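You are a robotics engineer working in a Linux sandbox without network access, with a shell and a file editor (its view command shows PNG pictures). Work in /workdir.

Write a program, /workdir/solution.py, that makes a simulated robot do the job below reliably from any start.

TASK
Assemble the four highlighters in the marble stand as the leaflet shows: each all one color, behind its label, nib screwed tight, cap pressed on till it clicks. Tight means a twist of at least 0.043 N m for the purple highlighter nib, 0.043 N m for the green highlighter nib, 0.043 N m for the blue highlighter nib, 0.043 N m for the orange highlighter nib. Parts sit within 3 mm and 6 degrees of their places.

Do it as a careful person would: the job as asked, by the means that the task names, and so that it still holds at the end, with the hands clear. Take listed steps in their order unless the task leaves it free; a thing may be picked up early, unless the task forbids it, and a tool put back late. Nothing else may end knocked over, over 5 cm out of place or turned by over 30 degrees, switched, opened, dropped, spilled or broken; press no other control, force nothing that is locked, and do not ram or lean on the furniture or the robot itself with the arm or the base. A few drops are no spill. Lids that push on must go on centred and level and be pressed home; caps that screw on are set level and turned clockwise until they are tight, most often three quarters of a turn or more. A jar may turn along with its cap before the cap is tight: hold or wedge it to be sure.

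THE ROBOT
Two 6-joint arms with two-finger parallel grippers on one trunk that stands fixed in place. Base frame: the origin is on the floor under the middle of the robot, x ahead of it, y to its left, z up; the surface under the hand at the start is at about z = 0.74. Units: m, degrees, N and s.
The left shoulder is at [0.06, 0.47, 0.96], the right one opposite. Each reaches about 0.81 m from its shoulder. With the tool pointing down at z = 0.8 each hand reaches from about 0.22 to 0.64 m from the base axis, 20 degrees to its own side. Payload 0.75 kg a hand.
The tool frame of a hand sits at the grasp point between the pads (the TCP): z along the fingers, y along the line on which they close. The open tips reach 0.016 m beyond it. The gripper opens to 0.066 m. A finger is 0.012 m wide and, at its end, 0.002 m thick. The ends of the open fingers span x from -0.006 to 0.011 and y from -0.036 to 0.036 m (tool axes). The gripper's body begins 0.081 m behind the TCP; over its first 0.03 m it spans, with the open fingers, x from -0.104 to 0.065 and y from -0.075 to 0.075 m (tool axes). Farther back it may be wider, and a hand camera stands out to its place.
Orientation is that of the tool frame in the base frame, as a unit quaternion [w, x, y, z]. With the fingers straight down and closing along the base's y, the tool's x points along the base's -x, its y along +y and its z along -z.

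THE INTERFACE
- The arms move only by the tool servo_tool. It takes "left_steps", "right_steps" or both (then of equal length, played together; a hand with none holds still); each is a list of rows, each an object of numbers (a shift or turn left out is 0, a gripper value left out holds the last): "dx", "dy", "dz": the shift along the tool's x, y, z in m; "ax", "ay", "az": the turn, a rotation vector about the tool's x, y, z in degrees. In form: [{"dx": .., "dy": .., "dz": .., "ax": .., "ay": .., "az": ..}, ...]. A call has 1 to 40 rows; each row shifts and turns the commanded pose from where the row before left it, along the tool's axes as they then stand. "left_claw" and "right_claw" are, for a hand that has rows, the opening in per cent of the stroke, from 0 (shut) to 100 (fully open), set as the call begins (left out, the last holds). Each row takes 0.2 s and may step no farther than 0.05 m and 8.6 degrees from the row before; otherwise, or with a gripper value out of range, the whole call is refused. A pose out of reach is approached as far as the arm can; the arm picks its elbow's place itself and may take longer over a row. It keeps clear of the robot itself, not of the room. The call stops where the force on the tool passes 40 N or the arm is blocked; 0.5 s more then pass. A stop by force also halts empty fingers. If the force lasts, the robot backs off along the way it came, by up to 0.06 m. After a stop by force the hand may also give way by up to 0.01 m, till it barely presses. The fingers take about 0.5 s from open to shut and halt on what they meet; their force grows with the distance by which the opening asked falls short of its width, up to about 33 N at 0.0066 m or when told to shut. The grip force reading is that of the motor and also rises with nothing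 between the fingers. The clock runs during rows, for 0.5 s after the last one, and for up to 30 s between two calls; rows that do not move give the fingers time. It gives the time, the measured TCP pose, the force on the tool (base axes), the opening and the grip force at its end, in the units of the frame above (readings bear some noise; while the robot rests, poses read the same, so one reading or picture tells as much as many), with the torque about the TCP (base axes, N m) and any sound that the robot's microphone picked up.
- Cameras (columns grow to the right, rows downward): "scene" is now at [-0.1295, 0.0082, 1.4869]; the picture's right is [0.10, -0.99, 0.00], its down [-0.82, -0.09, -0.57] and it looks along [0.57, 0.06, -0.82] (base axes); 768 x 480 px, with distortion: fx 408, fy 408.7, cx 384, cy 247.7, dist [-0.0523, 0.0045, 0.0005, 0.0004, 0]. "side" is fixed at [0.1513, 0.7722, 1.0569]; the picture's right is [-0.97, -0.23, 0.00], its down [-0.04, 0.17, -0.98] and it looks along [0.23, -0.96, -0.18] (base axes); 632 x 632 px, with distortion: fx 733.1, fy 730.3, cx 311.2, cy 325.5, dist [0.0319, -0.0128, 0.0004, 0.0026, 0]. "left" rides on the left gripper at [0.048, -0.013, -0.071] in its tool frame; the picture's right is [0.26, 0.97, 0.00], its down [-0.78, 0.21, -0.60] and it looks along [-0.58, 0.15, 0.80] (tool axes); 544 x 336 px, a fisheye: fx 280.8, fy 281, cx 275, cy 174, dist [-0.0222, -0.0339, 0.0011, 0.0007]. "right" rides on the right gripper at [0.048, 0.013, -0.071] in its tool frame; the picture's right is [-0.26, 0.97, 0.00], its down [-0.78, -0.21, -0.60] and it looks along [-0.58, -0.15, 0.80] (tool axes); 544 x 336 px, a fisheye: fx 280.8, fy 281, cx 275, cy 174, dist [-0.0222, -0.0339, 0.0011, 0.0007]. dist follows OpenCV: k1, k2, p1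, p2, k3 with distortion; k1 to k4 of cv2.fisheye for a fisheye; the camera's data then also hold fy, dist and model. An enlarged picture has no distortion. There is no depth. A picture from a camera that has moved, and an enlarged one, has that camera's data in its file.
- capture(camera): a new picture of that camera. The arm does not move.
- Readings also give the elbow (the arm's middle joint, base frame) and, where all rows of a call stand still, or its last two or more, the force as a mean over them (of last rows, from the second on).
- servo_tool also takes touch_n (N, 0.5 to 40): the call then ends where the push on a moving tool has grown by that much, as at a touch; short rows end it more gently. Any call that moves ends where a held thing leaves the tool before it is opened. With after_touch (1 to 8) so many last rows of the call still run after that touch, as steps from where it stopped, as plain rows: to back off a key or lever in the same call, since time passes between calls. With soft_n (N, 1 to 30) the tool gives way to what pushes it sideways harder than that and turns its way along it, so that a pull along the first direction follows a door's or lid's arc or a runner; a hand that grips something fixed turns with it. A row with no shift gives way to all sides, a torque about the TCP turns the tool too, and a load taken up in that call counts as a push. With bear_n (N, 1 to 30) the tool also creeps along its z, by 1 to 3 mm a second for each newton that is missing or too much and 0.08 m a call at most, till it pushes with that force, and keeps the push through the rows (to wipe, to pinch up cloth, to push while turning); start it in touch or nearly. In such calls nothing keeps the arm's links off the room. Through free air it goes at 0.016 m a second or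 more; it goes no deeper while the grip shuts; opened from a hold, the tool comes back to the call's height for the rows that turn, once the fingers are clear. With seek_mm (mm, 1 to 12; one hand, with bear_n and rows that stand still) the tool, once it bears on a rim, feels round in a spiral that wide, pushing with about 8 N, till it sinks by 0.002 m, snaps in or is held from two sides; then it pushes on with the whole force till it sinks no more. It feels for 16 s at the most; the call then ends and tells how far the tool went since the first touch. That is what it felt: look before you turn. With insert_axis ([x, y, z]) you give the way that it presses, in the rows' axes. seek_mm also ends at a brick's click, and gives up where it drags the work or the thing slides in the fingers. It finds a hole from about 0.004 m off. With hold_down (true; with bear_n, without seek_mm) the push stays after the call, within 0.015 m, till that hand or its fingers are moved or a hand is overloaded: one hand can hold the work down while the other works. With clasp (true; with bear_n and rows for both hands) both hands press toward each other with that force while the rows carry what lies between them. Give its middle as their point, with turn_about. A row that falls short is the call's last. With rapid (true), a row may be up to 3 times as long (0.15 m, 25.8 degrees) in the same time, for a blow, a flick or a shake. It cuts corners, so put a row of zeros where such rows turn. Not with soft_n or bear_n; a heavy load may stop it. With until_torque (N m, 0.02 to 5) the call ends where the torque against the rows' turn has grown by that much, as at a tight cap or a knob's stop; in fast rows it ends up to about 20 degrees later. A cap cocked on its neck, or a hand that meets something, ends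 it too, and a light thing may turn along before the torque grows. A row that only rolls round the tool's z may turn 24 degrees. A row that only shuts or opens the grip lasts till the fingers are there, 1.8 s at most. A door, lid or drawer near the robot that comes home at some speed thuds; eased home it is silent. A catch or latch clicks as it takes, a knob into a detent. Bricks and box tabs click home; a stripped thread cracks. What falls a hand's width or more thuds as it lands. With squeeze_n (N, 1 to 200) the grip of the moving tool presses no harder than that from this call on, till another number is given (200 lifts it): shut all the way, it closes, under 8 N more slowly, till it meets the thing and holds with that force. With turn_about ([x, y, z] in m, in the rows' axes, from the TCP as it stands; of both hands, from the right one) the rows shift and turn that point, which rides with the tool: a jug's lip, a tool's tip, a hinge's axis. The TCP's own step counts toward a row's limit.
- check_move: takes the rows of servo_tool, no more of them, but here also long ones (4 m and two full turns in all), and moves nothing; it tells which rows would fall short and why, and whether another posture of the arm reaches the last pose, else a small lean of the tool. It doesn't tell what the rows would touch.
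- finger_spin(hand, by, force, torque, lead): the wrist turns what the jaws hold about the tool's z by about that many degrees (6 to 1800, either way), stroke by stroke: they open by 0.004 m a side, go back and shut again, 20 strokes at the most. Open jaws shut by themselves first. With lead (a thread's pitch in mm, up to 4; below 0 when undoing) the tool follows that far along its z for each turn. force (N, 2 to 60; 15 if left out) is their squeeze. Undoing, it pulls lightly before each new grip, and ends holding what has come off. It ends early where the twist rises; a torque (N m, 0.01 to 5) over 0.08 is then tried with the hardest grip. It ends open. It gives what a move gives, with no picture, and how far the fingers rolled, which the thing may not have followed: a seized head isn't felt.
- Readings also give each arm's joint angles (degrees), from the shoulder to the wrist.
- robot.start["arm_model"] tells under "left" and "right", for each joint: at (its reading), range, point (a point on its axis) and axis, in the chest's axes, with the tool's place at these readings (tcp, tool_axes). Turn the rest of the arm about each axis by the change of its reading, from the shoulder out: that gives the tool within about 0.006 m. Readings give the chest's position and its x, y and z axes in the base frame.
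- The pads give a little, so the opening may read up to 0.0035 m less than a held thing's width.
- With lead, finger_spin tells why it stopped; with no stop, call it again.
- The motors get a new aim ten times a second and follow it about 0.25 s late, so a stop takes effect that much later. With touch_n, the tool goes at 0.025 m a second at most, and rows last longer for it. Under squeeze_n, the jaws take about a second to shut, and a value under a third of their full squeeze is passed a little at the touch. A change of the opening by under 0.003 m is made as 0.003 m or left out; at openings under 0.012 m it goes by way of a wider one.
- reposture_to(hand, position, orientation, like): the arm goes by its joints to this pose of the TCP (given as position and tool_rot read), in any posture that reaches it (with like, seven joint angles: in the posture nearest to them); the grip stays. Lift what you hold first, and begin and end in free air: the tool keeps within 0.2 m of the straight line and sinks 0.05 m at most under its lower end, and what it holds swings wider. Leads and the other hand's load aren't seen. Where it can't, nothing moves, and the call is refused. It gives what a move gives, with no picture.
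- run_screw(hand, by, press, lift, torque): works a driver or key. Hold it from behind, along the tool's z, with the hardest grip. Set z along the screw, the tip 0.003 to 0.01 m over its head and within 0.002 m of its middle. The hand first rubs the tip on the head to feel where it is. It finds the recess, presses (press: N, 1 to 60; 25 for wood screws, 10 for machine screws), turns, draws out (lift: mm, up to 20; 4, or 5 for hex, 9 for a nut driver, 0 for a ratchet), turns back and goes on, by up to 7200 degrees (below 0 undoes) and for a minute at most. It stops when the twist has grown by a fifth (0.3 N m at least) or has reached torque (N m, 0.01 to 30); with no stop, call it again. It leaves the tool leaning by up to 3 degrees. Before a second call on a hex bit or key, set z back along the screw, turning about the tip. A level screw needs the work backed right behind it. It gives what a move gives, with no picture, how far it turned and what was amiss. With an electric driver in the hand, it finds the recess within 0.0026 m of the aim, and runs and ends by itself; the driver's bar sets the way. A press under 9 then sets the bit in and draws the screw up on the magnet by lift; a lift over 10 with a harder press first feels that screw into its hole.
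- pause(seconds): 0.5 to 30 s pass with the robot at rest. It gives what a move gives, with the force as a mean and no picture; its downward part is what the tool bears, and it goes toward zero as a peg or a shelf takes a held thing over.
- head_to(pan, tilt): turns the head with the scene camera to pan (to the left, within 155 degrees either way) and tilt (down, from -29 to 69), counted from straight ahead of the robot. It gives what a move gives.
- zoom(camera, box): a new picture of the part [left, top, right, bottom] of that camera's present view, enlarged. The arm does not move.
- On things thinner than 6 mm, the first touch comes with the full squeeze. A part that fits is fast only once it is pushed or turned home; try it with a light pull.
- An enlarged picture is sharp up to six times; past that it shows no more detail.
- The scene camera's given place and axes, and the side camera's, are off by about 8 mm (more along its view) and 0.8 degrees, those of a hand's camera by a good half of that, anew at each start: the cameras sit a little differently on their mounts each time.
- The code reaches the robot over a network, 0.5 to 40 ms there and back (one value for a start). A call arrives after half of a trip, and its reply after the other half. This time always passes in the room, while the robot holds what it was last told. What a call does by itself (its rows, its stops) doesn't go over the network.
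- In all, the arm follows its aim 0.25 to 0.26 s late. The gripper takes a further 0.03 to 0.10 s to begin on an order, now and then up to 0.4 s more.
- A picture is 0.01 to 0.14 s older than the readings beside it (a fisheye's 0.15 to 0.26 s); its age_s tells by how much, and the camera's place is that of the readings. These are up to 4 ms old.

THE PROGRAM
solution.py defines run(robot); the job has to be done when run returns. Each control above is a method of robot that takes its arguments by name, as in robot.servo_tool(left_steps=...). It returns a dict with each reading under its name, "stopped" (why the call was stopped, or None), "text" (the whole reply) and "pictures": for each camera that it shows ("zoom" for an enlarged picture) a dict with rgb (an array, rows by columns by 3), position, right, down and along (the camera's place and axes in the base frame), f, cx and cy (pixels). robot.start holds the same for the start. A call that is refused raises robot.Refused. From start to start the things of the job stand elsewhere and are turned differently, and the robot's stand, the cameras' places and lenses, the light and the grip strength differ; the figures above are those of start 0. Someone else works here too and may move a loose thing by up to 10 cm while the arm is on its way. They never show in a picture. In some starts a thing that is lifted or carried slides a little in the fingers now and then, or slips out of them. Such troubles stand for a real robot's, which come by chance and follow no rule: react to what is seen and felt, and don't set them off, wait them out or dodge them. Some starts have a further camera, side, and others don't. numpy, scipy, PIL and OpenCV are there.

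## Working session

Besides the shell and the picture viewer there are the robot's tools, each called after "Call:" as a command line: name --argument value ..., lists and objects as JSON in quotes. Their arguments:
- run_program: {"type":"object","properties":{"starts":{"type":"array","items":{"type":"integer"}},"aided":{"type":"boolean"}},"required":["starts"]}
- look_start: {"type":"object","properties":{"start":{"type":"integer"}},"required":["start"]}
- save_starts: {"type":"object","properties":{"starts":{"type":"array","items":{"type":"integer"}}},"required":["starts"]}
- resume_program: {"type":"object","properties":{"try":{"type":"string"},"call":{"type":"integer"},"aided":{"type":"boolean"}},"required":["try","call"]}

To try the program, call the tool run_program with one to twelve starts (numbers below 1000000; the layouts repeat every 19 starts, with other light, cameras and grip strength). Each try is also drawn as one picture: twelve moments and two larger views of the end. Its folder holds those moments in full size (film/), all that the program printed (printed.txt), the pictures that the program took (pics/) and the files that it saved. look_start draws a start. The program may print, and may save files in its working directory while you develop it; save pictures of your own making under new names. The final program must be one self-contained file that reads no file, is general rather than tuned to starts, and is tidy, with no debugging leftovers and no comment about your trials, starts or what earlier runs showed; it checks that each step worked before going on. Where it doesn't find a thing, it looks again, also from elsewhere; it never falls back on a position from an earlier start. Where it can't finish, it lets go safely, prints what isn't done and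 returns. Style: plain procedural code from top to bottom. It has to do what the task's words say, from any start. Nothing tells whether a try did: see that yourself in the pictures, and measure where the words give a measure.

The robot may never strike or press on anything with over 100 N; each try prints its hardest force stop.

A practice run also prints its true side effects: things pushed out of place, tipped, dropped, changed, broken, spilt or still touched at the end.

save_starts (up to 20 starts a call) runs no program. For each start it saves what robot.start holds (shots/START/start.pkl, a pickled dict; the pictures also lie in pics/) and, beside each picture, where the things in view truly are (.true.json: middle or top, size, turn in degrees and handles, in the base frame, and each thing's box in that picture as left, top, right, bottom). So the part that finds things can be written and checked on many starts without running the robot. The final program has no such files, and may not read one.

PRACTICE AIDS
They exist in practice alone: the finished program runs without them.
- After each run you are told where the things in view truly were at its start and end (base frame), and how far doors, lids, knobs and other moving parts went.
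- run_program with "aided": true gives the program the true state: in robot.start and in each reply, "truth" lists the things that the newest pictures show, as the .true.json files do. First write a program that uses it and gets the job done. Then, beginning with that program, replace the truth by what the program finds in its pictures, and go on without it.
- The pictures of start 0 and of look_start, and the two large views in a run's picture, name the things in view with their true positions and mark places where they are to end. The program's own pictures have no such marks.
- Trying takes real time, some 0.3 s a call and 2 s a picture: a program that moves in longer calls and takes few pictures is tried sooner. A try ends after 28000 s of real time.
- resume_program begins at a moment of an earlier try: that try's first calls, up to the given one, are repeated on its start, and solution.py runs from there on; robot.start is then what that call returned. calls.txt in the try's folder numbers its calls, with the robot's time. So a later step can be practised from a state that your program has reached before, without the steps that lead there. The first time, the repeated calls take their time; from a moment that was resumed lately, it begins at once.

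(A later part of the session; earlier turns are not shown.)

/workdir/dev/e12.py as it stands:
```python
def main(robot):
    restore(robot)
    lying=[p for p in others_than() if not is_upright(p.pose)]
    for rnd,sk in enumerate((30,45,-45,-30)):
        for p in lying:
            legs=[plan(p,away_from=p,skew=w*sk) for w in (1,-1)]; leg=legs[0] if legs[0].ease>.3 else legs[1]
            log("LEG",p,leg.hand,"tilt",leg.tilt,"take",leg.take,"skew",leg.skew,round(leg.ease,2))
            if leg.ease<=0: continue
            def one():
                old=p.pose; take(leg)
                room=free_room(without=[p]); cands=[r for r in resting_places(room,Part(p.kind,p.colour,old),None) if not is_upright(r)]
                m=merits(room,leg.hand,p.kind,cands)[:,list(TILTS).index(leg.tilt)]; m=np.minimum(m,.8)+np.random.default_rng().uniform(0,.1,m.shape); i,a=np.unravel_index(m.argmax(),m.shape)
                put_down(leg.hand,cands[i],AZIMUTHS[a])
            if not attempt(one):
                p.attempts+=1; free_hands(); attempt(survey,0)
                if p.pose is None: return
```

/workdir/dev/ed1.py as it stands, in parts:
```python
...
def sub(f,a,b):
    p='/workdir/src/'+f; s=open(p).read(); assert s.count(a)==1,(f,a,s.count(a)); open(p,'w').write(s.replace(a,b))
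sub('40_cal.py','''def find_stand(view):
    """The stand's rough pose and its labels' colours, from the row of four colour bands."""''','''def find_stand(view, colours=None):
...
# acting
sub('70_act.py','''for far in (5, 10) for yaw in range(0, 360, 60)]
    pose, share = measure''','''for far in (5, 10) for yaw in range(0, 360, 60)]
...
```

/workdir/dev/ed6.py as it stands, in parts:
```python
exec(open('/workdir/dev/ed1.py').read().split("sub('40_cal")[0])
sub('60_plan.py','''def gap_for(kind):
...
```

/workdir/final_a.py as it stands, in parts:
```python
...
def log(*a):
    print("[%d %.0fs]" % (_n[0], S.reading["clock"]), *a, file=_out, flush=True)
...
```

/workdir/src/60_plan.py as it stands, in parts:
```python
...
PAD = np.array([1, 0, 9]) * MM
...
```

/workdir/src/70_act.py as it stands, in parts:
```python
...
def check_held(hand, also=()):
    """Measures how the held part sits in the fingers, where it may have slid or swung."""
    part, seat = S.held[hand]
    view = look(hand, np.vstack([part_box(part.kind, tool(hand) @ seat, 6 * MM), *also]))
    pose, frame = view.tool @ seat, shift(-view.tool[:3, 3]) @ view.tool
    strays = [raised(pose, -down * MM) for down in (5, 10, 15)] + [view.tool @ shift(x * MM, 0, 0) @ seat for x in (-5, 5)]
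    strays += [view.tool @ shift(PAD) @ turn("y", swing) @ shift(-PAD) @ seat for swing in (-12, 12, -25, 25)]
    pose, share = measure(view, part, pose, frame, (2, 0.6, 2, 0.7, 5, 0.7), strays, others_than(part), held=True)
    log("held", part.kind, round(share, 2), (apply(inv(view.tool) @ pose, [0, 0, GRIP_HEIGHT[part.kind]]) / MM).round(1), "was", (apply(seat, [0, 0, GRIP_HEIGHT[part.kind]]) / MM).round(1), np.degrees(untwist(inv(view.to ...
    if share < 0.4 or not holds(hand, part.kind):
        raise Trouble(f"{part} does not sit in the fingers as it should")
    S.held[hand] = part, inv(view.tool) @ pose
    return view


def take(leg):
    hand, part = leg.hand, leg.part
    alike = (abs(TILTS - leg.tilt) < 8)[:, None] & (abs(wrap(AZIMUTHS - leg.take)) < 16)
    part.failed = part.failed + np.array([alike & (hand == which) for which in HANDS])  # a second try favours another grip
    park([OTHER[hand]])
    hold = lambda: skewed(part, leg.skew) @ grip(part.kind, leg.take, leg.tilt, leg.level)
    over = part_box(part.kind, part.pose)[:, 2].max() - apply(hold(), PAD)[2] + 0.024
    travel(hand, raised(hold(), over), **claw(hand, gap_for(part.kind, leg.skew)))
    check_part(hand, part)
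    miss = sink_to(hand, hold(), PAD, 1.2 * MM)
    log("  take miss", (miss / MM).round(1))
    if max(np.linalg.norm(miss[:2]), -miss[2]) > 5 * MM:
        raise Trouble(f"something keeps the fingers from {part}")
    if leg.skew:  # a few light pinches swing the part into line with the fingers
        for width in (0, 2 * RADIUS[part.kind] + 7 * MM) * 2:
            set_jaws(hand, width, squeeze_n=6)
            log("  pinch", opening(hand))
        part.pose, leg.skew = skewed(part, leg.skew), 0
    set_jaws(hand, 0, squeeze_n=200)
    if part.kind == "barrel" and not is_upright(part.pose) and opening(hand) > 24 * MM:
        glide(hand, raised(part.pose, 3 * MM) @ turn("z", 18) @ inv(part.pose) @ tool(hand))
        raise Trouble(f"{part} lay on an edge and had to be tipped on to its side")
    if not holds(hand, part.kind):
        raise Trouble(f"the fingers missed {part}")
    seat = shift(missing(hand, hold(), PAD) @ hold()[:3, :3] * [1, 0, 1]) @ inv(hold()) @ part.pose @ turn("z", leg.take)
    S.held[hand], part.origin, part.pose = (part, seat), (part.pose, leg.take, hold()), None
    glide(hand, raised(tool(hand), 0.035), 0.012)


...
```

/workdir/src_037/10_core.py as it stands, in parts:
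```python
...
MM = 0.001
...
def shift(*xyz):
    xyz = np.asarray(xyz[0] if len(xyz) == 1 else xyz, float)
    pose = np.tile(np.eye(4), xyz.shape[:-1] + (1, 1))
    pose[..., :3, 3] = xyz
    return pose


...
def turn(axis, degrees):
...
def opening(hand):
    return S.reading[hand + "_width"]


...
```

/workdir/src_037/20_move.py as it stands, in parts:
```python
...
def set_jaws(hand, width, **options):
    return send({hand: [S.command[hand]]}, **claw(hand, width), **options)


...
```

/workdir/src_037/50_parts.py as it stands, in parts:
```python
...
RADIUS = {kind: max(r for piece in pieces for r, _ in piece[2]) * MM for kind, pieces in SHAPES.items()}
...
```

```bash
cd /workdir && grep -v "candidate\|found\|stand \|take miss\|put miss" runs/040_start121/log.txt | cut -c1-170
```

```text
[63 110s] LEG the green nib right tilt 90.0 take 0.0 skew 30 0.8
[65 116s] check nib green 0.97 [-0.4  0.2 -0.5] 0.6
[70 123s]   pinch 0.0175
[71 124s]   pinch 0.0255
[72 125s]   pinch 0.0175
[73 127s]   pinch 0.0255
[77 133s] held nib 1.0 [3.8 1.  6.9] was [2.5 0.  7.7] [-0.   0.8  0.4] width 0.0168
[84 140s] check nib green 0.98 [ 0.1 -0.2 -1.2] 0.2
[84 140s] LEG the blue nib right tilt -67.5 take 180.0 skew 30 0.7
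[86 146s] check nib blue 0.99 [-0.6 -0.5 -0.7] 1.1
[92 155s]   pinch 0.03
[93 157s]   pinch 0.0257
[94 159s]   pinch 0.0175
[95 160s]   pinch 0.0256
[99 166s] held nib 0.77 [-3.   1.1 11.7] was [ 1.1 -0.  10.9] [ 0.2 -0.   0.4] width 0.017
[106 174s] check nib blue 0.97 [ 2.4  3.1 -0.7] 0.6
[106 174s] LEG the green cap right tilt 82.5 take 0.0 skew 30 0.96
[108 179s] check cap green 0.97 [ 0.  -0.5 -0.8] 0.1
[112 185s]   pinch 0.0218
[113 186s]   pinch 0.0299
[114 188s]   pinch 0.0217
[115 189s]   pinch 0.0296
[119 197s] held cap 1.0 [ 4.6  0.7 10.1] was [3.3 0.  8.8] [-0.   1.8  0.1] width 0.0211
[126 204s] check cap green 0.81 [-1.5  4.3 -0.7] 0.6
[126 204s] LEG the blue cap right tilt 90.0 take 0.0 skew 30 0.98
[128 210s] check cap blue 0.82 [ 0.3 -0.7 -0.6] 0.1
[132 216s]   pinch 0.0217
[133 217s]   pinch 0.0296
[134 219s]   pinch 0.0217
[135 220s]   pinch 0.0296
[139 229s] held cap 0.94 [-5.   0.9  3.4] was [-1.7 -0.   3.8] [-0.  -0.1 -0. ] width 0.0198
[146 236s] check cap blue 0.82 [ 0.2  1.  -0.7] 0.5
[146 236s] LEG the green nib right tilt 90.0 take 0.0 skew 45 0.9
[148 245s] check nib green 0.94 [ 0.2  0.3 -0.3] 0.6
[152 251s]   pinch 0.0281
[153 253s]   pinch 0.0282
[154 254s]   pinch 0.0282
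[155 254s]   pinch 0.0282
[156 255s] TROUBLE the fingers missed the green nib 
[173 282s] LEG the blue nib left tilt 97.5 take 0.0 skew 45 0.81
[175 305s] check nib blue 1.0 [-0.5  0.2 -0.8] 0.2
[179 311s]   pinch 0.0175
[180 312s]   pinch 0.0255
[181 314s]   pinch 0.0175
[182 315s]   pinch 0.0255
[186 320s] held nib 0.82 [8.9 0.  7.7] was [ 2.8 -0.   9.1] [-0.1  0.7 -0.6] width 0.0169
[193 327s] check nib blue 0.93 [-0.5 -0.4 -2. ] 0.3
[193 327s] LEG the green cap right tilt -75.0 take 180.0 skew 45 0.89
[196 338s] check cap green 0.9 [-0.5  0.1 -1.3] 0.9
[200 345s]   pinch 0.0218
[201 347s]   pinch 0.0298
[202 348s]   pinch 0.0221
[203 349s]   pinch 0.0302
[207 356s] held cap 0.43 [-5.3  0.9  9.5] was [ 2.2 -0.   9.1] [-0.1 -3.8 -0.2] width 0.0211
[215 364s] check cap green 0.64 [5.6 2.  0.1] 2.3
[215 364s] LEG the blue cap right tilt 75.0 take 0.0 skew 45 0.82
[217 368s] check cap blue 0.82 [-1.1 -0.2  0.3] 0.6
[221 375s]   pinch 0.0217
[222 376s]   pinch 0.0296
[223 378s]   pinch 0.0218
[224 379s]   pinch 0.0298
[228 388s] held cap 0.66 [ 5.6  0.9 11.3] was [1.9 0.  8. ] [-0.1  0.4  0.4] width 0.0212
[235 396s] check cap blue 0.89 [-2.   0.4 -0. ] 0.3
[235 396s] LEG the green nib right tilt 75.0 take 0.0 skew -45 0.75
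[237 401s] check nib green 0.99 [-1.  -0.3 -0. ] 1.1
[242 410s]   pinch 0.0285
[243 411s]   pinch 0.0283
[244 412s]   pinch 0.0283
[245 412s]   pinch 0.0283
[249 419s] held nib 0.94 [-5.7  0.3  6.4] was [ 0.6 -0.   8.9] [-0.2 -0.5  0.6] width 0.017
[257 427s] check nib green 0.99 [-1.3 -0.2 -1.9] 1.1
[257 427s] LEG the blue nib left tilt 90.0 take 0.0 skew -45 0.87
[260 438s] check nib blue 0.98 [-0.3 -0.7 -1. ] 0.6
[266 445s]   pinch 0.027
[267 446s]   pinch 0.027
[268 446s]   pinch 0.027
[269 447s]   pinch 0.027
[270 449s] TROUBLE the fingers missed the blue nib 
[287 476s] LEG the green cap right tilt 90.0 take 0.0 skew -45 0.99
[289 498s] check cap green 0.95 [ 0.  -0.2 -0.6] 0.3
[293 504s]   pinch 0.0218
[294 505s]   pinch 0.0298
[295 506s]   pinch 0.0217
[296 507s]   pinch 0.0296
[300 516s] held cap 0.88 [-4.1  1.1  9.3] was [-1.3  0.   5.6] [0.  4.3 0.2] width 0.0211
[308 523s] check cap green 0.86 [ 1.   2.1 -1. ] 0.5
[308 523s] LEG the blue cap right tilt 105.0 take 0.0 skew -45 0.96
[310 529s] check cap blue 0.93 [-0.3 -0.5 -1.3] 0.5
[314 535s]   pinch 0.0218
[315 536s]   pinch 0.0299
[316 538s]   pinch 0.0218
[317 540s]   pinch 0.0298
[321 549s] held cap 0.21 [ 3.4  0.9 10.2] was [ 3.4 -0.   8.5] [ 0.1 -6.8  0.4] width 0.0212
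[321 549s] TROUBLE the blue cap does not sit in the fingers as it should 
[325 557s] held cap 0.19 [ 3.3  0.9 10.2] was [ 3.4 -0.   8.5] [ 0.1 -6.8  0.4] width 0.0212
[325 557s] TROUBLE the blue cap does not sit in the fingers as it should 
[344 587s] LEG the green nib right tilt -90.0 take 180.0 skew -30 0.88
[346 610s] check nib green 0.97 [ 0.1 -0.3 -0.6] 1.1
[350 615s]   pinch 0.0175
[351 617s]   pinch 0.0256
[352 618s]   pinch 0.0173
[353 619s]   pinch 0.0254
[357 629s] held nib 1.0 [-1.8  0.9  7.1] was [2.2 0.  8. ] [-0.  -0.7  0.3] width 0.0168
[365 637s] check nib green 0.97 [-2. -1. -1.] 0.5
[365 637s] LEG the blue nib right tilt -90.0 take 180.0 skew -30 0.87
[367 645s] check nib blue 0.91 [-0.5 -0.1  0.1] 0.6
[371 651s]   pinch 0.0175
[372 652s]   pinch 0.0256
[373 654s]   pinch 0.0175
[374 655s]   pinch 0.0255
[378 664s] held nib 1.0 [-0.7  0.9  7.9] was [1.4 0.  8.3] [-0.  -1.   0.3] width 0.0168
[385 671s] check nib blue 0.99 [-1.  -0.3 -1.5] 0.5
[385 671s] LEG the green cap right tilt 105.0 take 0.0 skew -30 0.87
[387 678s] check cap green 0.9 [-0.3 -0.2 -0.8] 0.1
[392 686s]   pinch 0.0217
[393 687s]   pinch 0.0296
[394 689s]   pinch 0.0217
[395 690s]   pinch 0.0296
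[399 695s] held cap 0.96 [1.9 0.6 7.9] was [-0.5  0.   8.2] [0.  0.1 0. ] width 0.0211
[406 702s] check cap green 0.82 [-2.6  1.7 -0.8] 0.5
[406 702s] LEG the blue cap right tilt 90.0 take 0.0 skew -30 0.97
[408 708s] check cap blue 0.95 [-0.2 -0.2 -1.1] 0.7
[413 715s]   pinch 0.0217
[414 717s]   pinch 0.0296
[415 718s]   pinch 0.0217
[416 719s]   pinch 0.0296
[420 725s] held cap 0.81 [3.9 0.8 9.7] was [0.6 0.  8. ] [-0.   0.6  0.3] width 0.0211
[427 733s] check cap blue 0.98 [ 0.8  1.  -1. ] 0.1
[427 733s] real time 725
```

```bash
cd /workdir && cat > dev/ed7.py <<'E'
exec(open('/workdir/dev/ed1.py').read().split("sub('40_cal")[0])
sub('70_act.py','''        for width in (0, 2 * RADIUS[part.kind] + 7 * MM) * 2:
            set_jaws(hand, width, squeeze_n=6)
            log("  pinch", opening(hand))
''','''        for _ in range(3):
            set_jaws(hand, 0, squeeze_n=6)
            log("  pinch", opening(hand))
            set_jaws(hand, opening(hand) + 7 * MM)
''')
E
python3 dev/ed7.py; cat dev/v4.py; python3 dev/v4.py 040_start121:321,325,207,228,310,215
```

```text
exec(open('/workdir/dev/off.py').read())
ims=[]
for a in sys.argv[1:]:
    run,ns=a.split(':'); load(run)
    for n in ns.split(','):
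        n=int(n); n=max(k for k in VIEWS if k<=n); v=getview(n); fs=[f for f in TR.get('fits',[]) if f['n']==[n]]; im=bgr(v)
        for kind in {(f['kind'],f['colour']) for f in fs}:
            f=max([f for f in fs if (f['kind'],f['colour'])==kind],key=lambda f:f['share'])
            o=overlay(v,Part(kind=f['kind'],colour=f['colour']),f['pose'],[Part(**d) for d in f['others']],f['held']); m=(o!=bgr(v)).any(2); im[m]=o[m]
        cv2.putText(im,run[-2:]+' '+str(n),(4,30),0,1,(0,255,255),2); ims.append(im)
sheet(ims,int(os.environ.get('C',4)),int(os.environ.get('H',330)))
```

View /workdir/view/a.png

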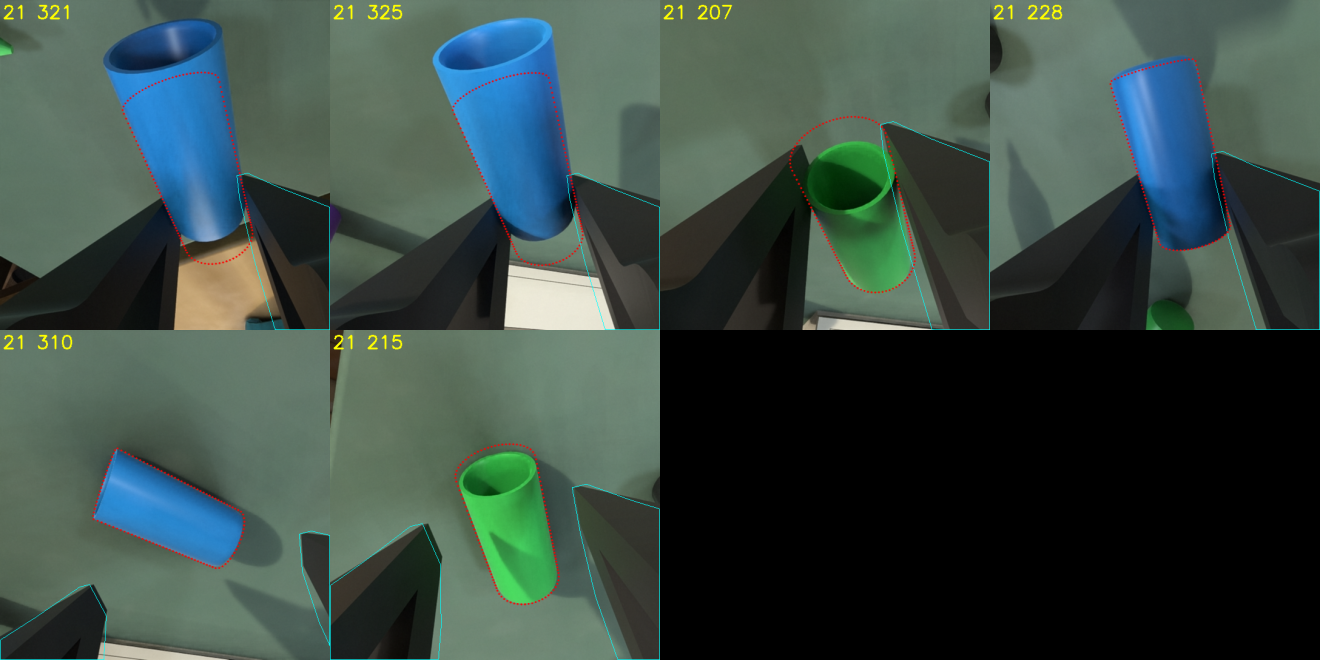

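```bash
cd /workdir && cat > dev/ed8.py <<'E'
exec(open('/workdir/dev/ed1.py').read().split("sub('40_cal")[0])
sub('70_act.py','''    strays += [view.tool @ shift(PAD) @ turn("y", swing)''','''    strays += [pose @ shift(0, 0, along * MM) for along in (-5, 5, -10, 10)]
    strays += [view.tool @ shift(PAD) @ turn("y", swing)''')
E
python3 dev/ed8.py; sed -i 's/(30,45,-45,-30)/(45,-45,-45,45)/' dev/e12.py; dev/build.sh dev/e12.py 039_start121 survey
```

```text
resume at call 63
```

Call:
resume_program --try "039_start121" --call 63

```text
start 121: the program ran to its end; ended at 781 s after 397 calls; force stops 0; side effects: none; picture: runs/041_start121/film.png
truly, at the start (base frame, m): marble desk stand middle [0.493, 0.135, 0.758], turned 78.0 degrees; purple highlighter barrel middle [0.459, 0.365, 0.783], turned -84.0 degrees; purple ink cartridge middle [0.37, 0.119, 0.782], turned -83.0 degrees; green highlighter barrel middle [0.39, 0.287, 0.783], turned -65.0 degrees; green ink cartridge middle [0.381, 0.035, 0.782], turned -83.0 degrees; blue highlighter barrel middle [0.392, 0.221, 0.783], turned -166.0 degrees; blue ink cartridge middle [0.365, 0.16, 0.782], turned -83.0 degrees; orange highlighter barrel middle [0.295, 0.224, 0.783], turned 69.0 degrees; orange ink cartridge middle [0.375, 0.077, 0.782], turned -83.0 degrees; purple highlighter nib middle [0.448, -0.024, 0.761], turned -61.0 degrees; purple barrel cap middle [0.581, -0.173, 0.764], turned -88.0 degrees; green highlighter nib middle [0.408, -0.07, 0.749], turned -80.0 degrees; green barrel cap middle [0.339, -0.135, 0.751], turned -4.0 degrees; blue highlighter nib middle [0.517, -0.021, 0.749], turned -177.0 degrees; blue barrel cap middle [0.509, -0.179, 0.751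], turned 10.0 degrees; orange highlighter nib middle [0.416, -0.119, 0.761], turned -81.0 degrees
truly, at the end (base frame, m): marble desk stand middle [0.493, 0.135, 0.758], turned 78.0 degrees; purple highlighter barrel middle [0.459, 0.365, 0.783], turned -84.0 degrees; purple ink cartridge middle [0.37, 0.119, 0.782], turned -83.0 degrees; green highlighter barrel middle [0.39, 0.287, 0.783], turned -65.0 degrees; green ink cartridge middle [0.381, 0.035, 0.782], turned -83.0 degrees; blue highlighter barrel middle [0.392, 0.221, 0.783], turned -166.0 degrees; blue ink cartridge middle [0.365, 0.16, 0.782], turned -83.0 degrees; orange highlighter barrel middle [0.295, 0.224, 0.783], turned 69.0 degrees; orange ink cartridge middle [0.375, 0.077, 0.782], turned -83.0 degrees; purple highlighter nib middle [0.448, -0.024, 0.761], turned -61.0 degrees; purple barrel cap middle [0.581, -0.173, 0.764], turned -88.0 degrees; green highlighter nib middle [0.386, -0.17, 0.749], turned -146.0 degrees; green barrel cap middle [0.325, -0.109, 0.751], turned 3.0 degrees; blue highlighter nib middle [0.299, 0.025, 0.749], turned 54.0 degrees; blue barrel cap middle [0.493, -0.151, 0.751], turned -140.0 degrees; orange highlighter nib middle [0.416, -0.119, 0.761], turned -81.0 degrees
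Trouble: stopped in row 1 (right hand): the held thing left the tool; the commanded pose is now the measured one
Trouble: the blue cap does not sit in the fingers as it should
Trouble: the blue cap does not sit in the fingers as it should
Trouble: stopped in row 1 (right hand): the held thing left the tool; the commanded pose is now the measured one
Trouble: the blue cap does not sit in the fingers as it should
Trouble: the blue cap does not sit in the fingers as it should
```

```bash
cd /workdir && grep -v "candidate\|found\|stand \|take miss\|put miss" runs/041_start121/log.txt | sed 's/^\[[^]]*\]//' | cut -c1-70 | tr '\n' '|' | sed 's/| LEG/\nLEG/g; s/  */ /g; s/pinch //g'
```

```text
 LEG the green nib right tilt -120.0 take 180.0 skew 45 0.74| check nib green 0.94 [ 0. 0.2 -0.2] 0.8| 0.0179| 0.0175| 0.0175| held nib 1.0 [15.2 1.1 17.4] was [ 2.2 -0. 9.5] [-0.3 -0.9 0.6] w| check nib green 0.99 [-2.5 1.8 -1.6] 0.4
LEG the blue nib right tilt -67.5 take 180.0 skew 45 0.7| check nib blue 0.94 [-0.4 -0.5 -0.5] 1.0| 0.0178| 0.0177| 0.0177| held nib 0.61 [-5.9 0.8 15. ] was [ 3.2 -0. 9.6] [ 0.2 -1.2 0.5] | check nib blue 0.99 [-1.2 -1.3 -1. ] 2.5
LEG the green cap right tilt 67.5 take 0.0 skew 45 0.94| check cap green 0.98 [ 0.1 -0.4 -0.4] 0.2| 0.0218| 0.0218| 0.0218| held cap 0.98 [14.9 0.8 12.9] was [ 4. -0. 8.3] [ 0.2 1.5 -0.6] | check cap green 0.92 [-1.2 0.3 -0.2] 0.3
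LEG the blue cap right tilt 105.0 take 0.0 skew 45 0.93| check cap blue 0.82 [ 0.4 -1.1 -0.7] 0.1| 0.0218| 0.0217| 0.0218| held cap 0.99 [-3.2 0.8 8.6] was [-1.4 -0. 6.4] [0.1 0.4 0.4] wid| check cap blue 0.83 [-0.1 -0.8 -0.9] 0.2
LEG the green nib right tilt -97.5 take 180.0 skew -45 0.51| check nib green 1.0 [ 0.5 0.4 -1. ] 0.1| 0.0177| 0.0175| 0.0175| held nib 0.94 [ 6.5 0.8 15.3] was [-1.1 -0. 12.7] [-0. -2.4 0.1] | check nib green 0.97 [ 1.2 0.6 -1.2] 0.2
LEG the blue nib left tilt -90.0 take 180.0 skew -45 0.92| check nib blue 0.99 [-0.4 0.6 -1.4] 0.3| 0.0195| 0.0192| 0.0189| held nib 0.4 [-5.2 0.9 7.8] was [2.6 0. 9.3] [0. 1.2 0.1] width 0| check nib blue 0.93 [-2.6 -2. -0.9] 9.0
LEG the green cap right tilt -90.0 take 180.0 skew -45 1.01| check cap green 0.97 [-0. -0.1 -0.7] 0.2| 0.0218| 0.0218| 0.0216| held cap 0.82 [-15.1 1.2 9. ] was [ 0.7 -0. 9.4] [ 0. 0.8 -0.| check cap green 0.9 [ 0.6 1.7 -0.8] 0.5
LEG the blue cap right tilt 90.0 take 0.0 skew -45 1.01| check cap blue 0.96 [-0.1 0.4 -0.9] 0.3| 0.0218| 0.0217| 0.0218| held cap 0.91 [2.5 0.8 7.5] was [-2.4 -0. 4.7] [-0. -0.1 1. ] wid| check cap blue 0.82 [ 1.5 0.5 -0.6] 0.3
LEG the green nib right tilt -105.0 take 180.0 skew -45 0.86| check nib green 1.0 [-0.7 -0.2 -1.1] 0.1| 0.0175| 0.0175| 0.0175| held nib 1.0 [5.1 0.9 8.3] was [ 1.7 -0. 8.2] [-0. -0.1 -0. ] widt| check nib green 0.97 [ 2.1 2.2 -1.5] 0.3
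LEG the blue nib left tilt 45.0 take 0.0 skew -45 0.78| check nib blue 0.99 [ 0.6 -0.9 -0.6] 0.3| 0.0177| 0.0175| 0.0175| held nib 0.62 [-3.5 0.5 5. ] was [ 1. -0. 8.1] [ 0.2 6.8 -0.3] | check nib blue 1.0 [ 0.9 -0.2 -1.3] 1.4
LEG the green cap right tilt -82.5 take 180.0 skew -45 0.98| check cap green 0.96 [-0.5 0.3 -0.1] 0.3| TEXT servo_tool stopped in row 1 (right hand): the held thing left th| TROUBLE stopped in row 1 (right hand): the held thing left the tool; 
LEG the blue cap right tilt -120.0 take 180.0 skew -45 0.91| check cap blue 0.89 [-0.2 0.2 -0.1] 0.2| 0.0217| 0.0217| 0.0216| held cap 0.38 [-8.9 0.7 4.6] was [0.9 0. 8. ] [ 0.1 2.6 -0.2] wid| TROUBLE the blue cap does not sit in the fingers as it should | held cap 0.36 [-8.9 0.7 4.5] was [0.9 0. 8. ] [ 0.1 2.4 -0.2] wid| TROUBLE the blue cap does not sit in the fingers as it should 
LEG the green nib right tilt 45.0 take 0.0 skew 45 0.8| check nib green 0.97 [-0.4 -0.1 -0.5] 0.6| TEXT servo_tool stopped in row 1 (right hand): the held thing left th| TROUBLE stopped in row 1 (right hand): the held thing left the tool; 
LEG the blue nib left tilt -90.0 take 180.0 skew 45 0.85| check nib blue 1.0 [ 0.4 0.6 -0.5] 0.0| 0.0175| 0.0175| 0.0175| held nib 0.95 [-7.5 -0. 6.9] was [ 1.7 -0. 8.2] [0. 1.3 0.7] wid| check nib blue 1.0 [ 3.1 -0.1 -1.3] 4.3
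LEG the green cap right tilt -127.5 take 172.5 skew 45 0.38| check cap green 0.92 [-0.4 -0.5 0.3] 0.3| 0.0221| 0.022| 0.022| held cap 0.83 [-7.8 0.7 4.4] was [0.1 0. 7.9] [-0.1 -0.8 0.2] wid| check cap green 0.9 [-9.4 0.5 -0.3] 6.4
LEG the blue cap right tilt -75.0 take 180.0 skew 45 0.93| check cap blue 0.9 [ 0.5 1.1 -1.1] 1.1| 0.0227| 0.0227| 0.0227| held cap 0.26 [-9. 0.2 10.7] was [2.5 0. 8.7] [0. 0.8 0.1] width | TROUBLE the blue cap does not sit in the fingers as it should | held cap 0.31 [-9.1 0.4 11.2] was [2.5 0. 8.7] [0. 1.1 0.1] width | TROUBLE the blue cap does not sit in the fingers as it should | real time 655|
```

```bash
cd /workdir && python3 - <<'E'
import cv2,glob,numpy as np
ims=[cv2.resize(cv2.imread(sorted(glob.glob('shots/%d/pics/*scene.png'%s))[0]),(384,240),interpolation=cv2.INTER_AREA) for s in list(range(19))+[20]]
cv2.imwrite('view/a.png',np.vstack([np.hstack(ims[i:i+5]) for i in range(0,20,5)]))
E
```

```text
(no output)
```

View /workdir/view/a.png

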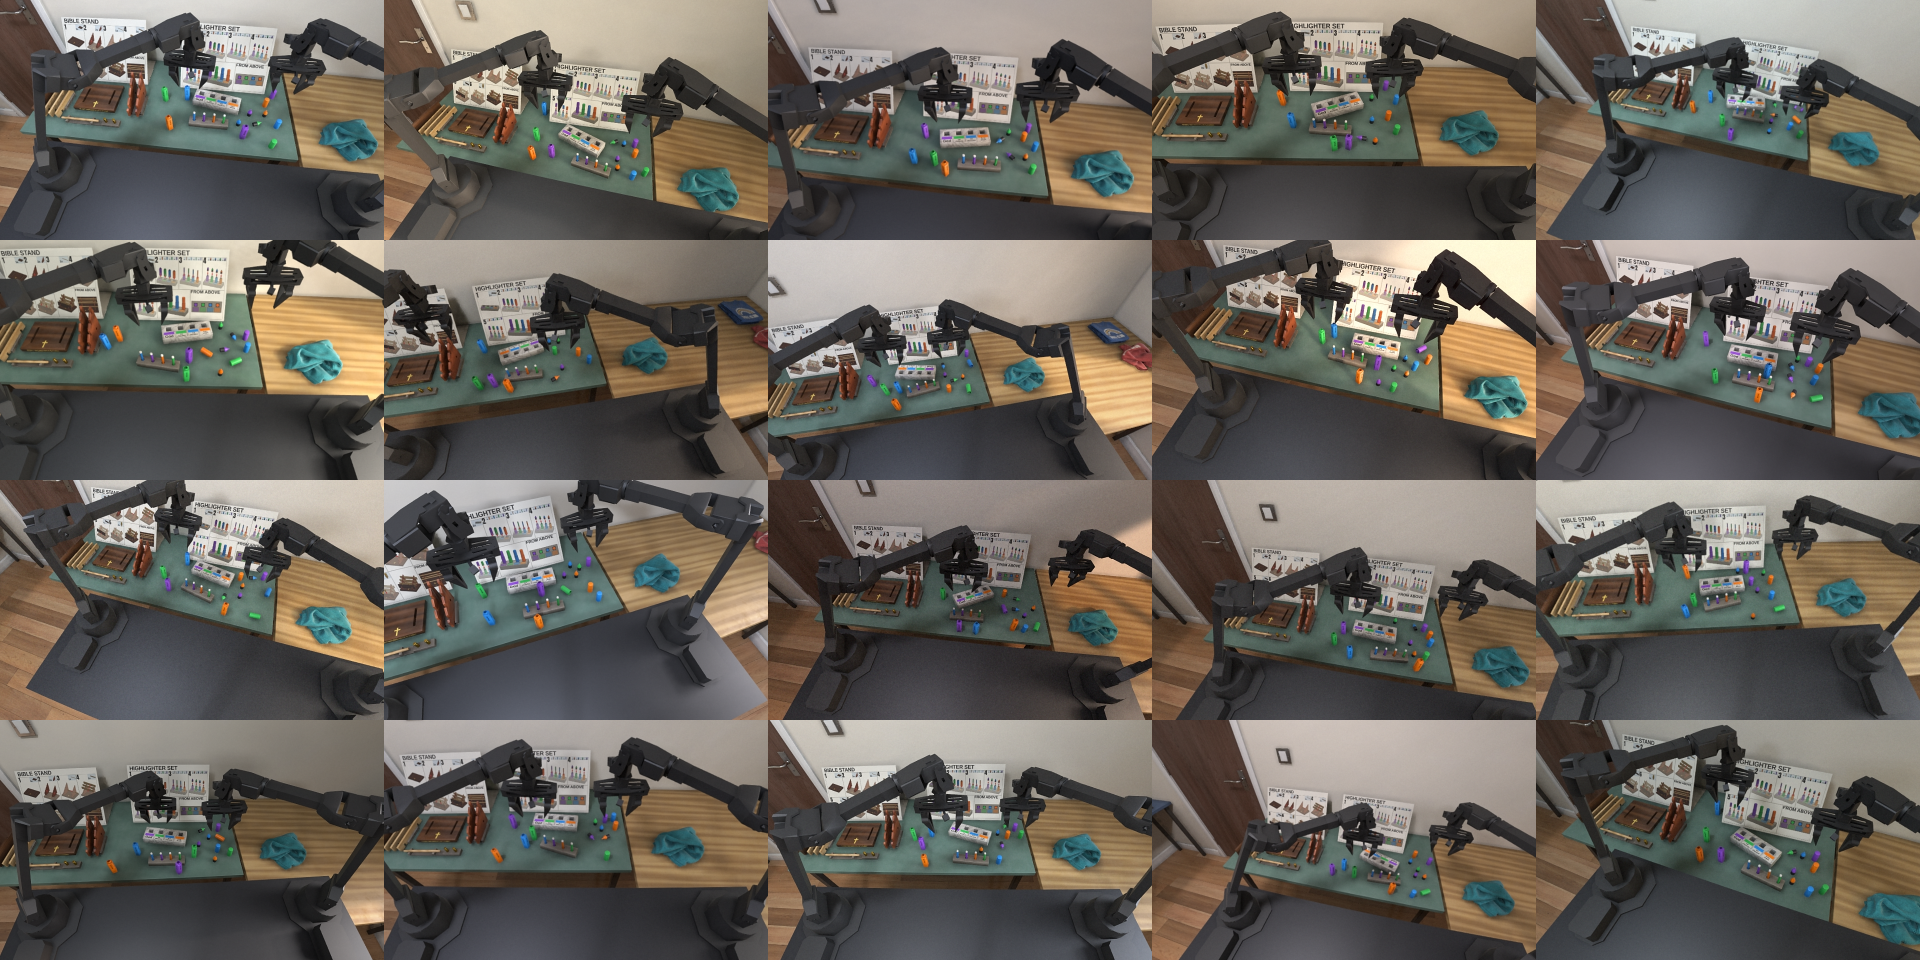

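```bash
cd /workdir && cat dev/final.py dev/head.txt; python3 dev/final.py; python3 -c "import black" ; python3 -c "import yapf"; awk '{l=length($0); if(l>120)a++; if(l>130)b++; if(l>140)c++; if(l>150)d++} END{print a,b,c,d}' solution.py
```

```text
import glob,re,ast
src=''.join(open(f).read() for f in sorted(glob.glob('/workdir/src/[1-8]*.py')))
head=open('/workdir/dev/head.txt').read()
keep=[l for l in src.split('\n') if not (re.match(r'\s*(if [^:]*: )?(log|checkpoint)\(',l) or l.endswith('# DEV'))]
out=head+'\n'.join(keep).replace('def do_job(robot):','def run(robot):')
tree=ast.parse(out)
# unused names
names={}
for n in ast.walk(tree):
    if isinstance(n,ast.Name) and isinstance(n.ctx,ast.Load): names[n.id]=1
for n in tree.body:
    if isinstance(n,(ast.FunctionDef,ast.ClassDef)):
        if n.name not in names and n.name!='run': print('unused',n.name)
        loads={x.id for x in ast.walk(n) if isinstance(x,ast.Name) and isinstance(x.ctx,ast.Load)}
        for x in ast.walk(n):
            if isinstance(x,ast.Name) and isinstance(x.ctx,ast.Store) and x.id not in loads and x.id!='_': print('unused',n.name,x.id)
            if isinstance(x,ast.arg) and x.arg not in loads: print('unused arg',n.name,x.arg)
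    elif isinstance(n,ast.Assign):
        for x in ast.walk(n):
            if isinstance(x,ast.Name) and isinstance(x.ctx,ast.Store) and x.id not in names: print('unused',x.id)
    elif isinstance(n,(ast.Import,ast.ImportFrom)):
        for a in n.names:
            if (a.asname or a.name) not in names: print('unused import',a.name)
import builtins
defined={x.id for x in ast.walk(tree) if isinstance(x,ast.Name) and isinstance(x.ctx,ast.Store)}|{x.arg for x in ast.walk(tree) if isinstance(x,ast.arg)}|{x.name for x in ast.walk(tree) if isinstance(x,(ast.FunctionDef,ast.ClassDef,ast.ExceptHandler))}|{a.asname or a.name for x in ast.walk(tree) if isinstance(x,(ast.Import,ast.ImportFrom)) for a in x.names}
print('undefined',[n for n in names if n not in defined and not hasattr(builtins,n)])
open('/workdir/solution.py','w').write(out); print(len(out.split('\n')),'lines; longest',max(map(len,out.split('\n'))))
"""Assembles the four highlighters in the marble stand.

The arms and cameras are first calibrated on the stand's labels. The parts are then found by their colours and
shapes, and put in as the leaflet shows: barrels, cartridges, nibs, caps. Each part is measured before it is gripped,
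in the fingers and in its place; a step that did not work is tried again after a new look at the table.
"""

unused _
unused _
undefined []
1753 lines; longest 159
80 35 18 1Traceback (most recent call last):
  File "<string>", line 1, in <module>
    import black
ModuleNotFoundError: No module named 'black'
Traceback (most recent call last):
  File "<string>", line 1, in <module>
    import yapf
ModuleNotFoundError: No module named 'yapf'
```

```bash
cd /workdir && for f in src/*.py; do awk -v f=$(basename $f) 'length($0)>128 && $0 !~ /log\(/ {print f":"NR": "$0}' $f; done
```

```text
10_core.py:93:     return np.asarray(points) @ np.swapaxes(pose[..., :3, :3], -1, -2) + (pose[:3, 3] if pose.ndim == 2 else pose[..., None, :3, 3])
20_move.py:43:     call("reposture_to", hand=hand, position=pose[:3, 3].tolist(), orientation=[w, x, y, z], like=list(S.reading[hand + "_joint angles"]))
20_move.py:99:     miss = np.c_[(apply(tried, [point])[:, 0] - apply(pose, point)) / (0.2 * MM), (tried - pose)[:, :3, :3].reshape(7, 9) / 0.014]
30_cam.py:18:     return forward(view.camera, view.joints + S.offset[view.camera]) @ inv(forward(view.camera, view.joints)) @ view.given @ S.mount[view.camera]
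30_cam.py:78:             match = np.clip((30 - abs(wrap(hue - HUES[colour]))) / 12, 0, 1) * np.clip((saturation - PALEST[colour]) / 0.2, 0, 1)
40_cal.py:37:         for outline in cv2.findContours((likeness(view, colour) > 0.5).astype(np.uint8), cv2.RETR_EXTERNAL, cv2.CHAIN_APPROX_NONE)[0]:
40_cal.py:51:         [[x + dx * MM, SOCKET_Y + dy * MM, 0] for x in SLOT_X for dx in aside for dy in (-6, 0, 6)] for aside in ((-6, 0, 6), (-19, 19))))
40_cal.py:89:     azimuth, tilt, roll, off_axis, distance = np.random.default_rng(1).uniform([-80, -10, -50, 8, 0.15], [80, 55, 50, 28, 0.30], (4000, 5)).T
40_cal.py:93:     lowest = apply(tools, [[0.07, 0, -0.07], [0, 0.04, 0.016], [0, -0.04, 0.016], [0, 0.08, -0.09], [0, -0.08, -0.09]])[..., 2].min(1)
40_cal.py:94:     tools = tools[(slack(hand, tools) > 6) & (lowest > TABLE_Z + 0.13) & (tools[:, 0, 3] < S.stand[0, 3] + 0.02) & (tools[:, 0, 3] > 0.29)]
40_cal.py:115:     spread = np.r_[np.tile(np.r_[0.5, 0.5, 0.5, 2, 2, 2, [4 * MM] * 3, [0.008] * 3], 2), [8 * MM] * 3, [0.014] * 3, 0.05, 0.05, 0.01, 0.1, [3e-4] * 3]
40_cal.py:124:         return [((project(view, apply(S.stand, points), true_camera(view)) - found) * normals).sum(1) / view.f + blur[view.camera]
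40_cal.py:130:         jitter = np.array([((project(view, apply(twist(e), local), np.eye(4)) - project(view, local, np.eye(4))) * normals).sum(1) / view.f
50_parts.py:8:     "barrel": [(None, 6.9, [(9.7, 0), (10.8, 0.6), (11, 1.3), (11, 76.7), (10.6, 77.6), (9.7, 78)]), (None, 0, [(6.6, 78), (6.6, 85.5), (6.2, 86)])],
50_parts.py:9:     "cartridge": [("white", 0, [(3.3, 0), (4.5, 1.7), (4.5, 5.8)]), (None, 0, [(4.5, 5.8), (4.5, 68.2)]), ("white", 0, [(4.5, 68.2), (4.5, 72.3), (3.3, 74)])],
50_parts.py:10:     "nib": [("black", 0, [(9.1, 0), (9.1, 18)]), (None, 0, [(9.1, 18), (9.1, 23.8), (4.2, 33)]), (None, 0, [(2.45, 33), (2.45, 37.8), (0.9, 41.5)])],
50_parts.py:17: FINGER = np.array([(16.5, -2.5, 8, 1.8), (0, -9.5, 10, 8.5), (-20, -18, 13, 17), (-35, -24, 17, 21), (-50, -29, 25, 22), (-72, -24, 19, 23)]) * MM
50_parts.py:60:             rings = [box_points([x0 - MM, side * (face + 0.5 * MM + max(-0.1 * z, 0)), z], [x1 + MM, side * (face + thick + 2 * MM), z + MM])
50_parts.py:99:     for thing, at in sorted([(other, other.pose) for other in others if not (other.placed and other.kind == "cartridge")] + [(part, pose)], key=near):
50_parts.py:116:         inside, outside = (np.clip(np.round(spots + step * normals).astype(int), 0, np.array(drawing.shape[::-1]) - 1) for step in (-2, 3))
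50_parts.py:118:         seen = in_picture(view, spots) & (drawing[inside[:, 1], inside[:, 0]] == mark) & (beside != mark % 10) & in_sight(view, apply(pose, points))
50_parts.py:122:         edges += [(paint, points[seen & ~on_colour], normals[seen & ~on_colour]), (part.colour, points[seen & on_colour], -normals[seen & on_colour])]
50_parts.py:144:                     sights.append((view, points[clear], found[clear], normals[clear], good[clear], max(0.12 * scale, 0.4), paint in HUES))
50_parts.py:147:         misses = lambda x: np.concatenate([((project(view, apply(moved(x), points)) - found) * normals).sum(1)[good] / noise + 2 * x[6] * coloured
60_plan.py:30:     balls += [(-80, -8, -108, 24), (-80, 8, -108, 24), (-50, 0, -112, 15), (52, -14 * SIDE[hand], -77, 19), (32, -14 * SIDE[hand], -82, 8)]
60_plan.py:127:                 poses += [spot @ shift(0, 0, RADIUS[kind]) @ turn("z", yaw) @ LYING @ shift(0, 0, -LENGTH[kind] / 2) for yaw in range(0, 360, 20)]
60_plan.py:170:         tools = np.array([part.pose @ grip(part.kind, free.take, free.tilt), free.pose @ grip(part.kind, free.put, free.tilt)][:1 + free.final])
65_survey.py:25:     """Two pictures from the head and two from each hand, from above. The first camera that sees its labels measures the stand."""
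65_survey.py:74:         inner = np.hstack([spine + share * radii * across for share in (-0.5, 0.5)] + [at + way * (r - 3 * MM) for at, way, r in tips] * 2)
65_survey.py:75:         outer = np.hstack([spine + side * (radii + 4 * MM) * across for side in (-1, 1)] + [at + way * (r + 4 * MM) for at, way, r in tips] * 2)
65_survey.py:79:             collar = shown(view, np.maximum(likeness(view, "black"), likeness(view, colour)), foot + axis * [[4 * MM], [11 * MM]])[0]
65_survey.py:114:             bare |= binary_opening(seen & (np.linalg.norm(tints - table, axis=2) < 0.45 * np.linalg.norm(table)), np.ones((3, 3)))
65_survey.py:138:     across = np.dstack([np.minimum(distance_transform_edt(heights <= z) * VOXEL, ROOMY).astype(np.float32) for z in np.arange(ROOM_SHAPE[2]) * VOXEL])
65_survey.py:151:     standing, lying = (points[colour_share(views, colour, points + UP * up) > 0.5] for points, up in ((standing, centre), (lying, 0)))
65_survey.py:153:     return np.concatenate([shift(standing), (shift(lying)[:, None] @ turn("z", yaws) @ LYING @ shift(0, 0, -centre)).reshape(-1, 4, 4)])
65_survey.py:179:         alike = (np.linalg.norm(middle(kind, poses) - middle(kind, pose), axis=1) < 0.012) & (poses[:, 2, 2].round() == pose[2, 2].round())
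65_survey.py:203:             part.pose, _ = fit_part(views, part, part.pose, level_frame(part.pose), resting_spread(part.pose), others_than(part))
70_act.py:54:     """Looks at one end of a lying cap from close by: the bore is darkest under its upper rim, where the domed lid is brightest."""
70_act.py:71:     upper, lower = (sample(cv2.GaussianBlur(view.rgb.max(2), (0, 0), 1.5), project(view, apply(end, side * patch))) for side in (1, -1))
70_act.py:161:     call("servo_tool", **{hand + "_steps": [{"dz": 0}] * 3}, bear_n=3, seek_mm=4, insert_axis=(-read_pose(hand)[2, :3]).tolist())
75_fit.py:243:         flank = apply(home_of(part), 68 * MM * UP) + RADIUS["cartridge"] * unit((view.pose[:3, 3] - part.pose[:3, 3]) * [1, 1, 0])
75_fit.py:258:             askew, better = max((fit_part([view], part, stray, np.eye(4), (2, 2, 3, 6, 6, 0.1), others) for stray in cocked), key=lambda fit: fit[1])
80_main.py:26:         return np.clip(max(merits(room, hand, kind, [part.pose]).max() for hand in HANDS), 0, 0.9) - 10 * part.attempts + part.pose[2, 2] + 1
```

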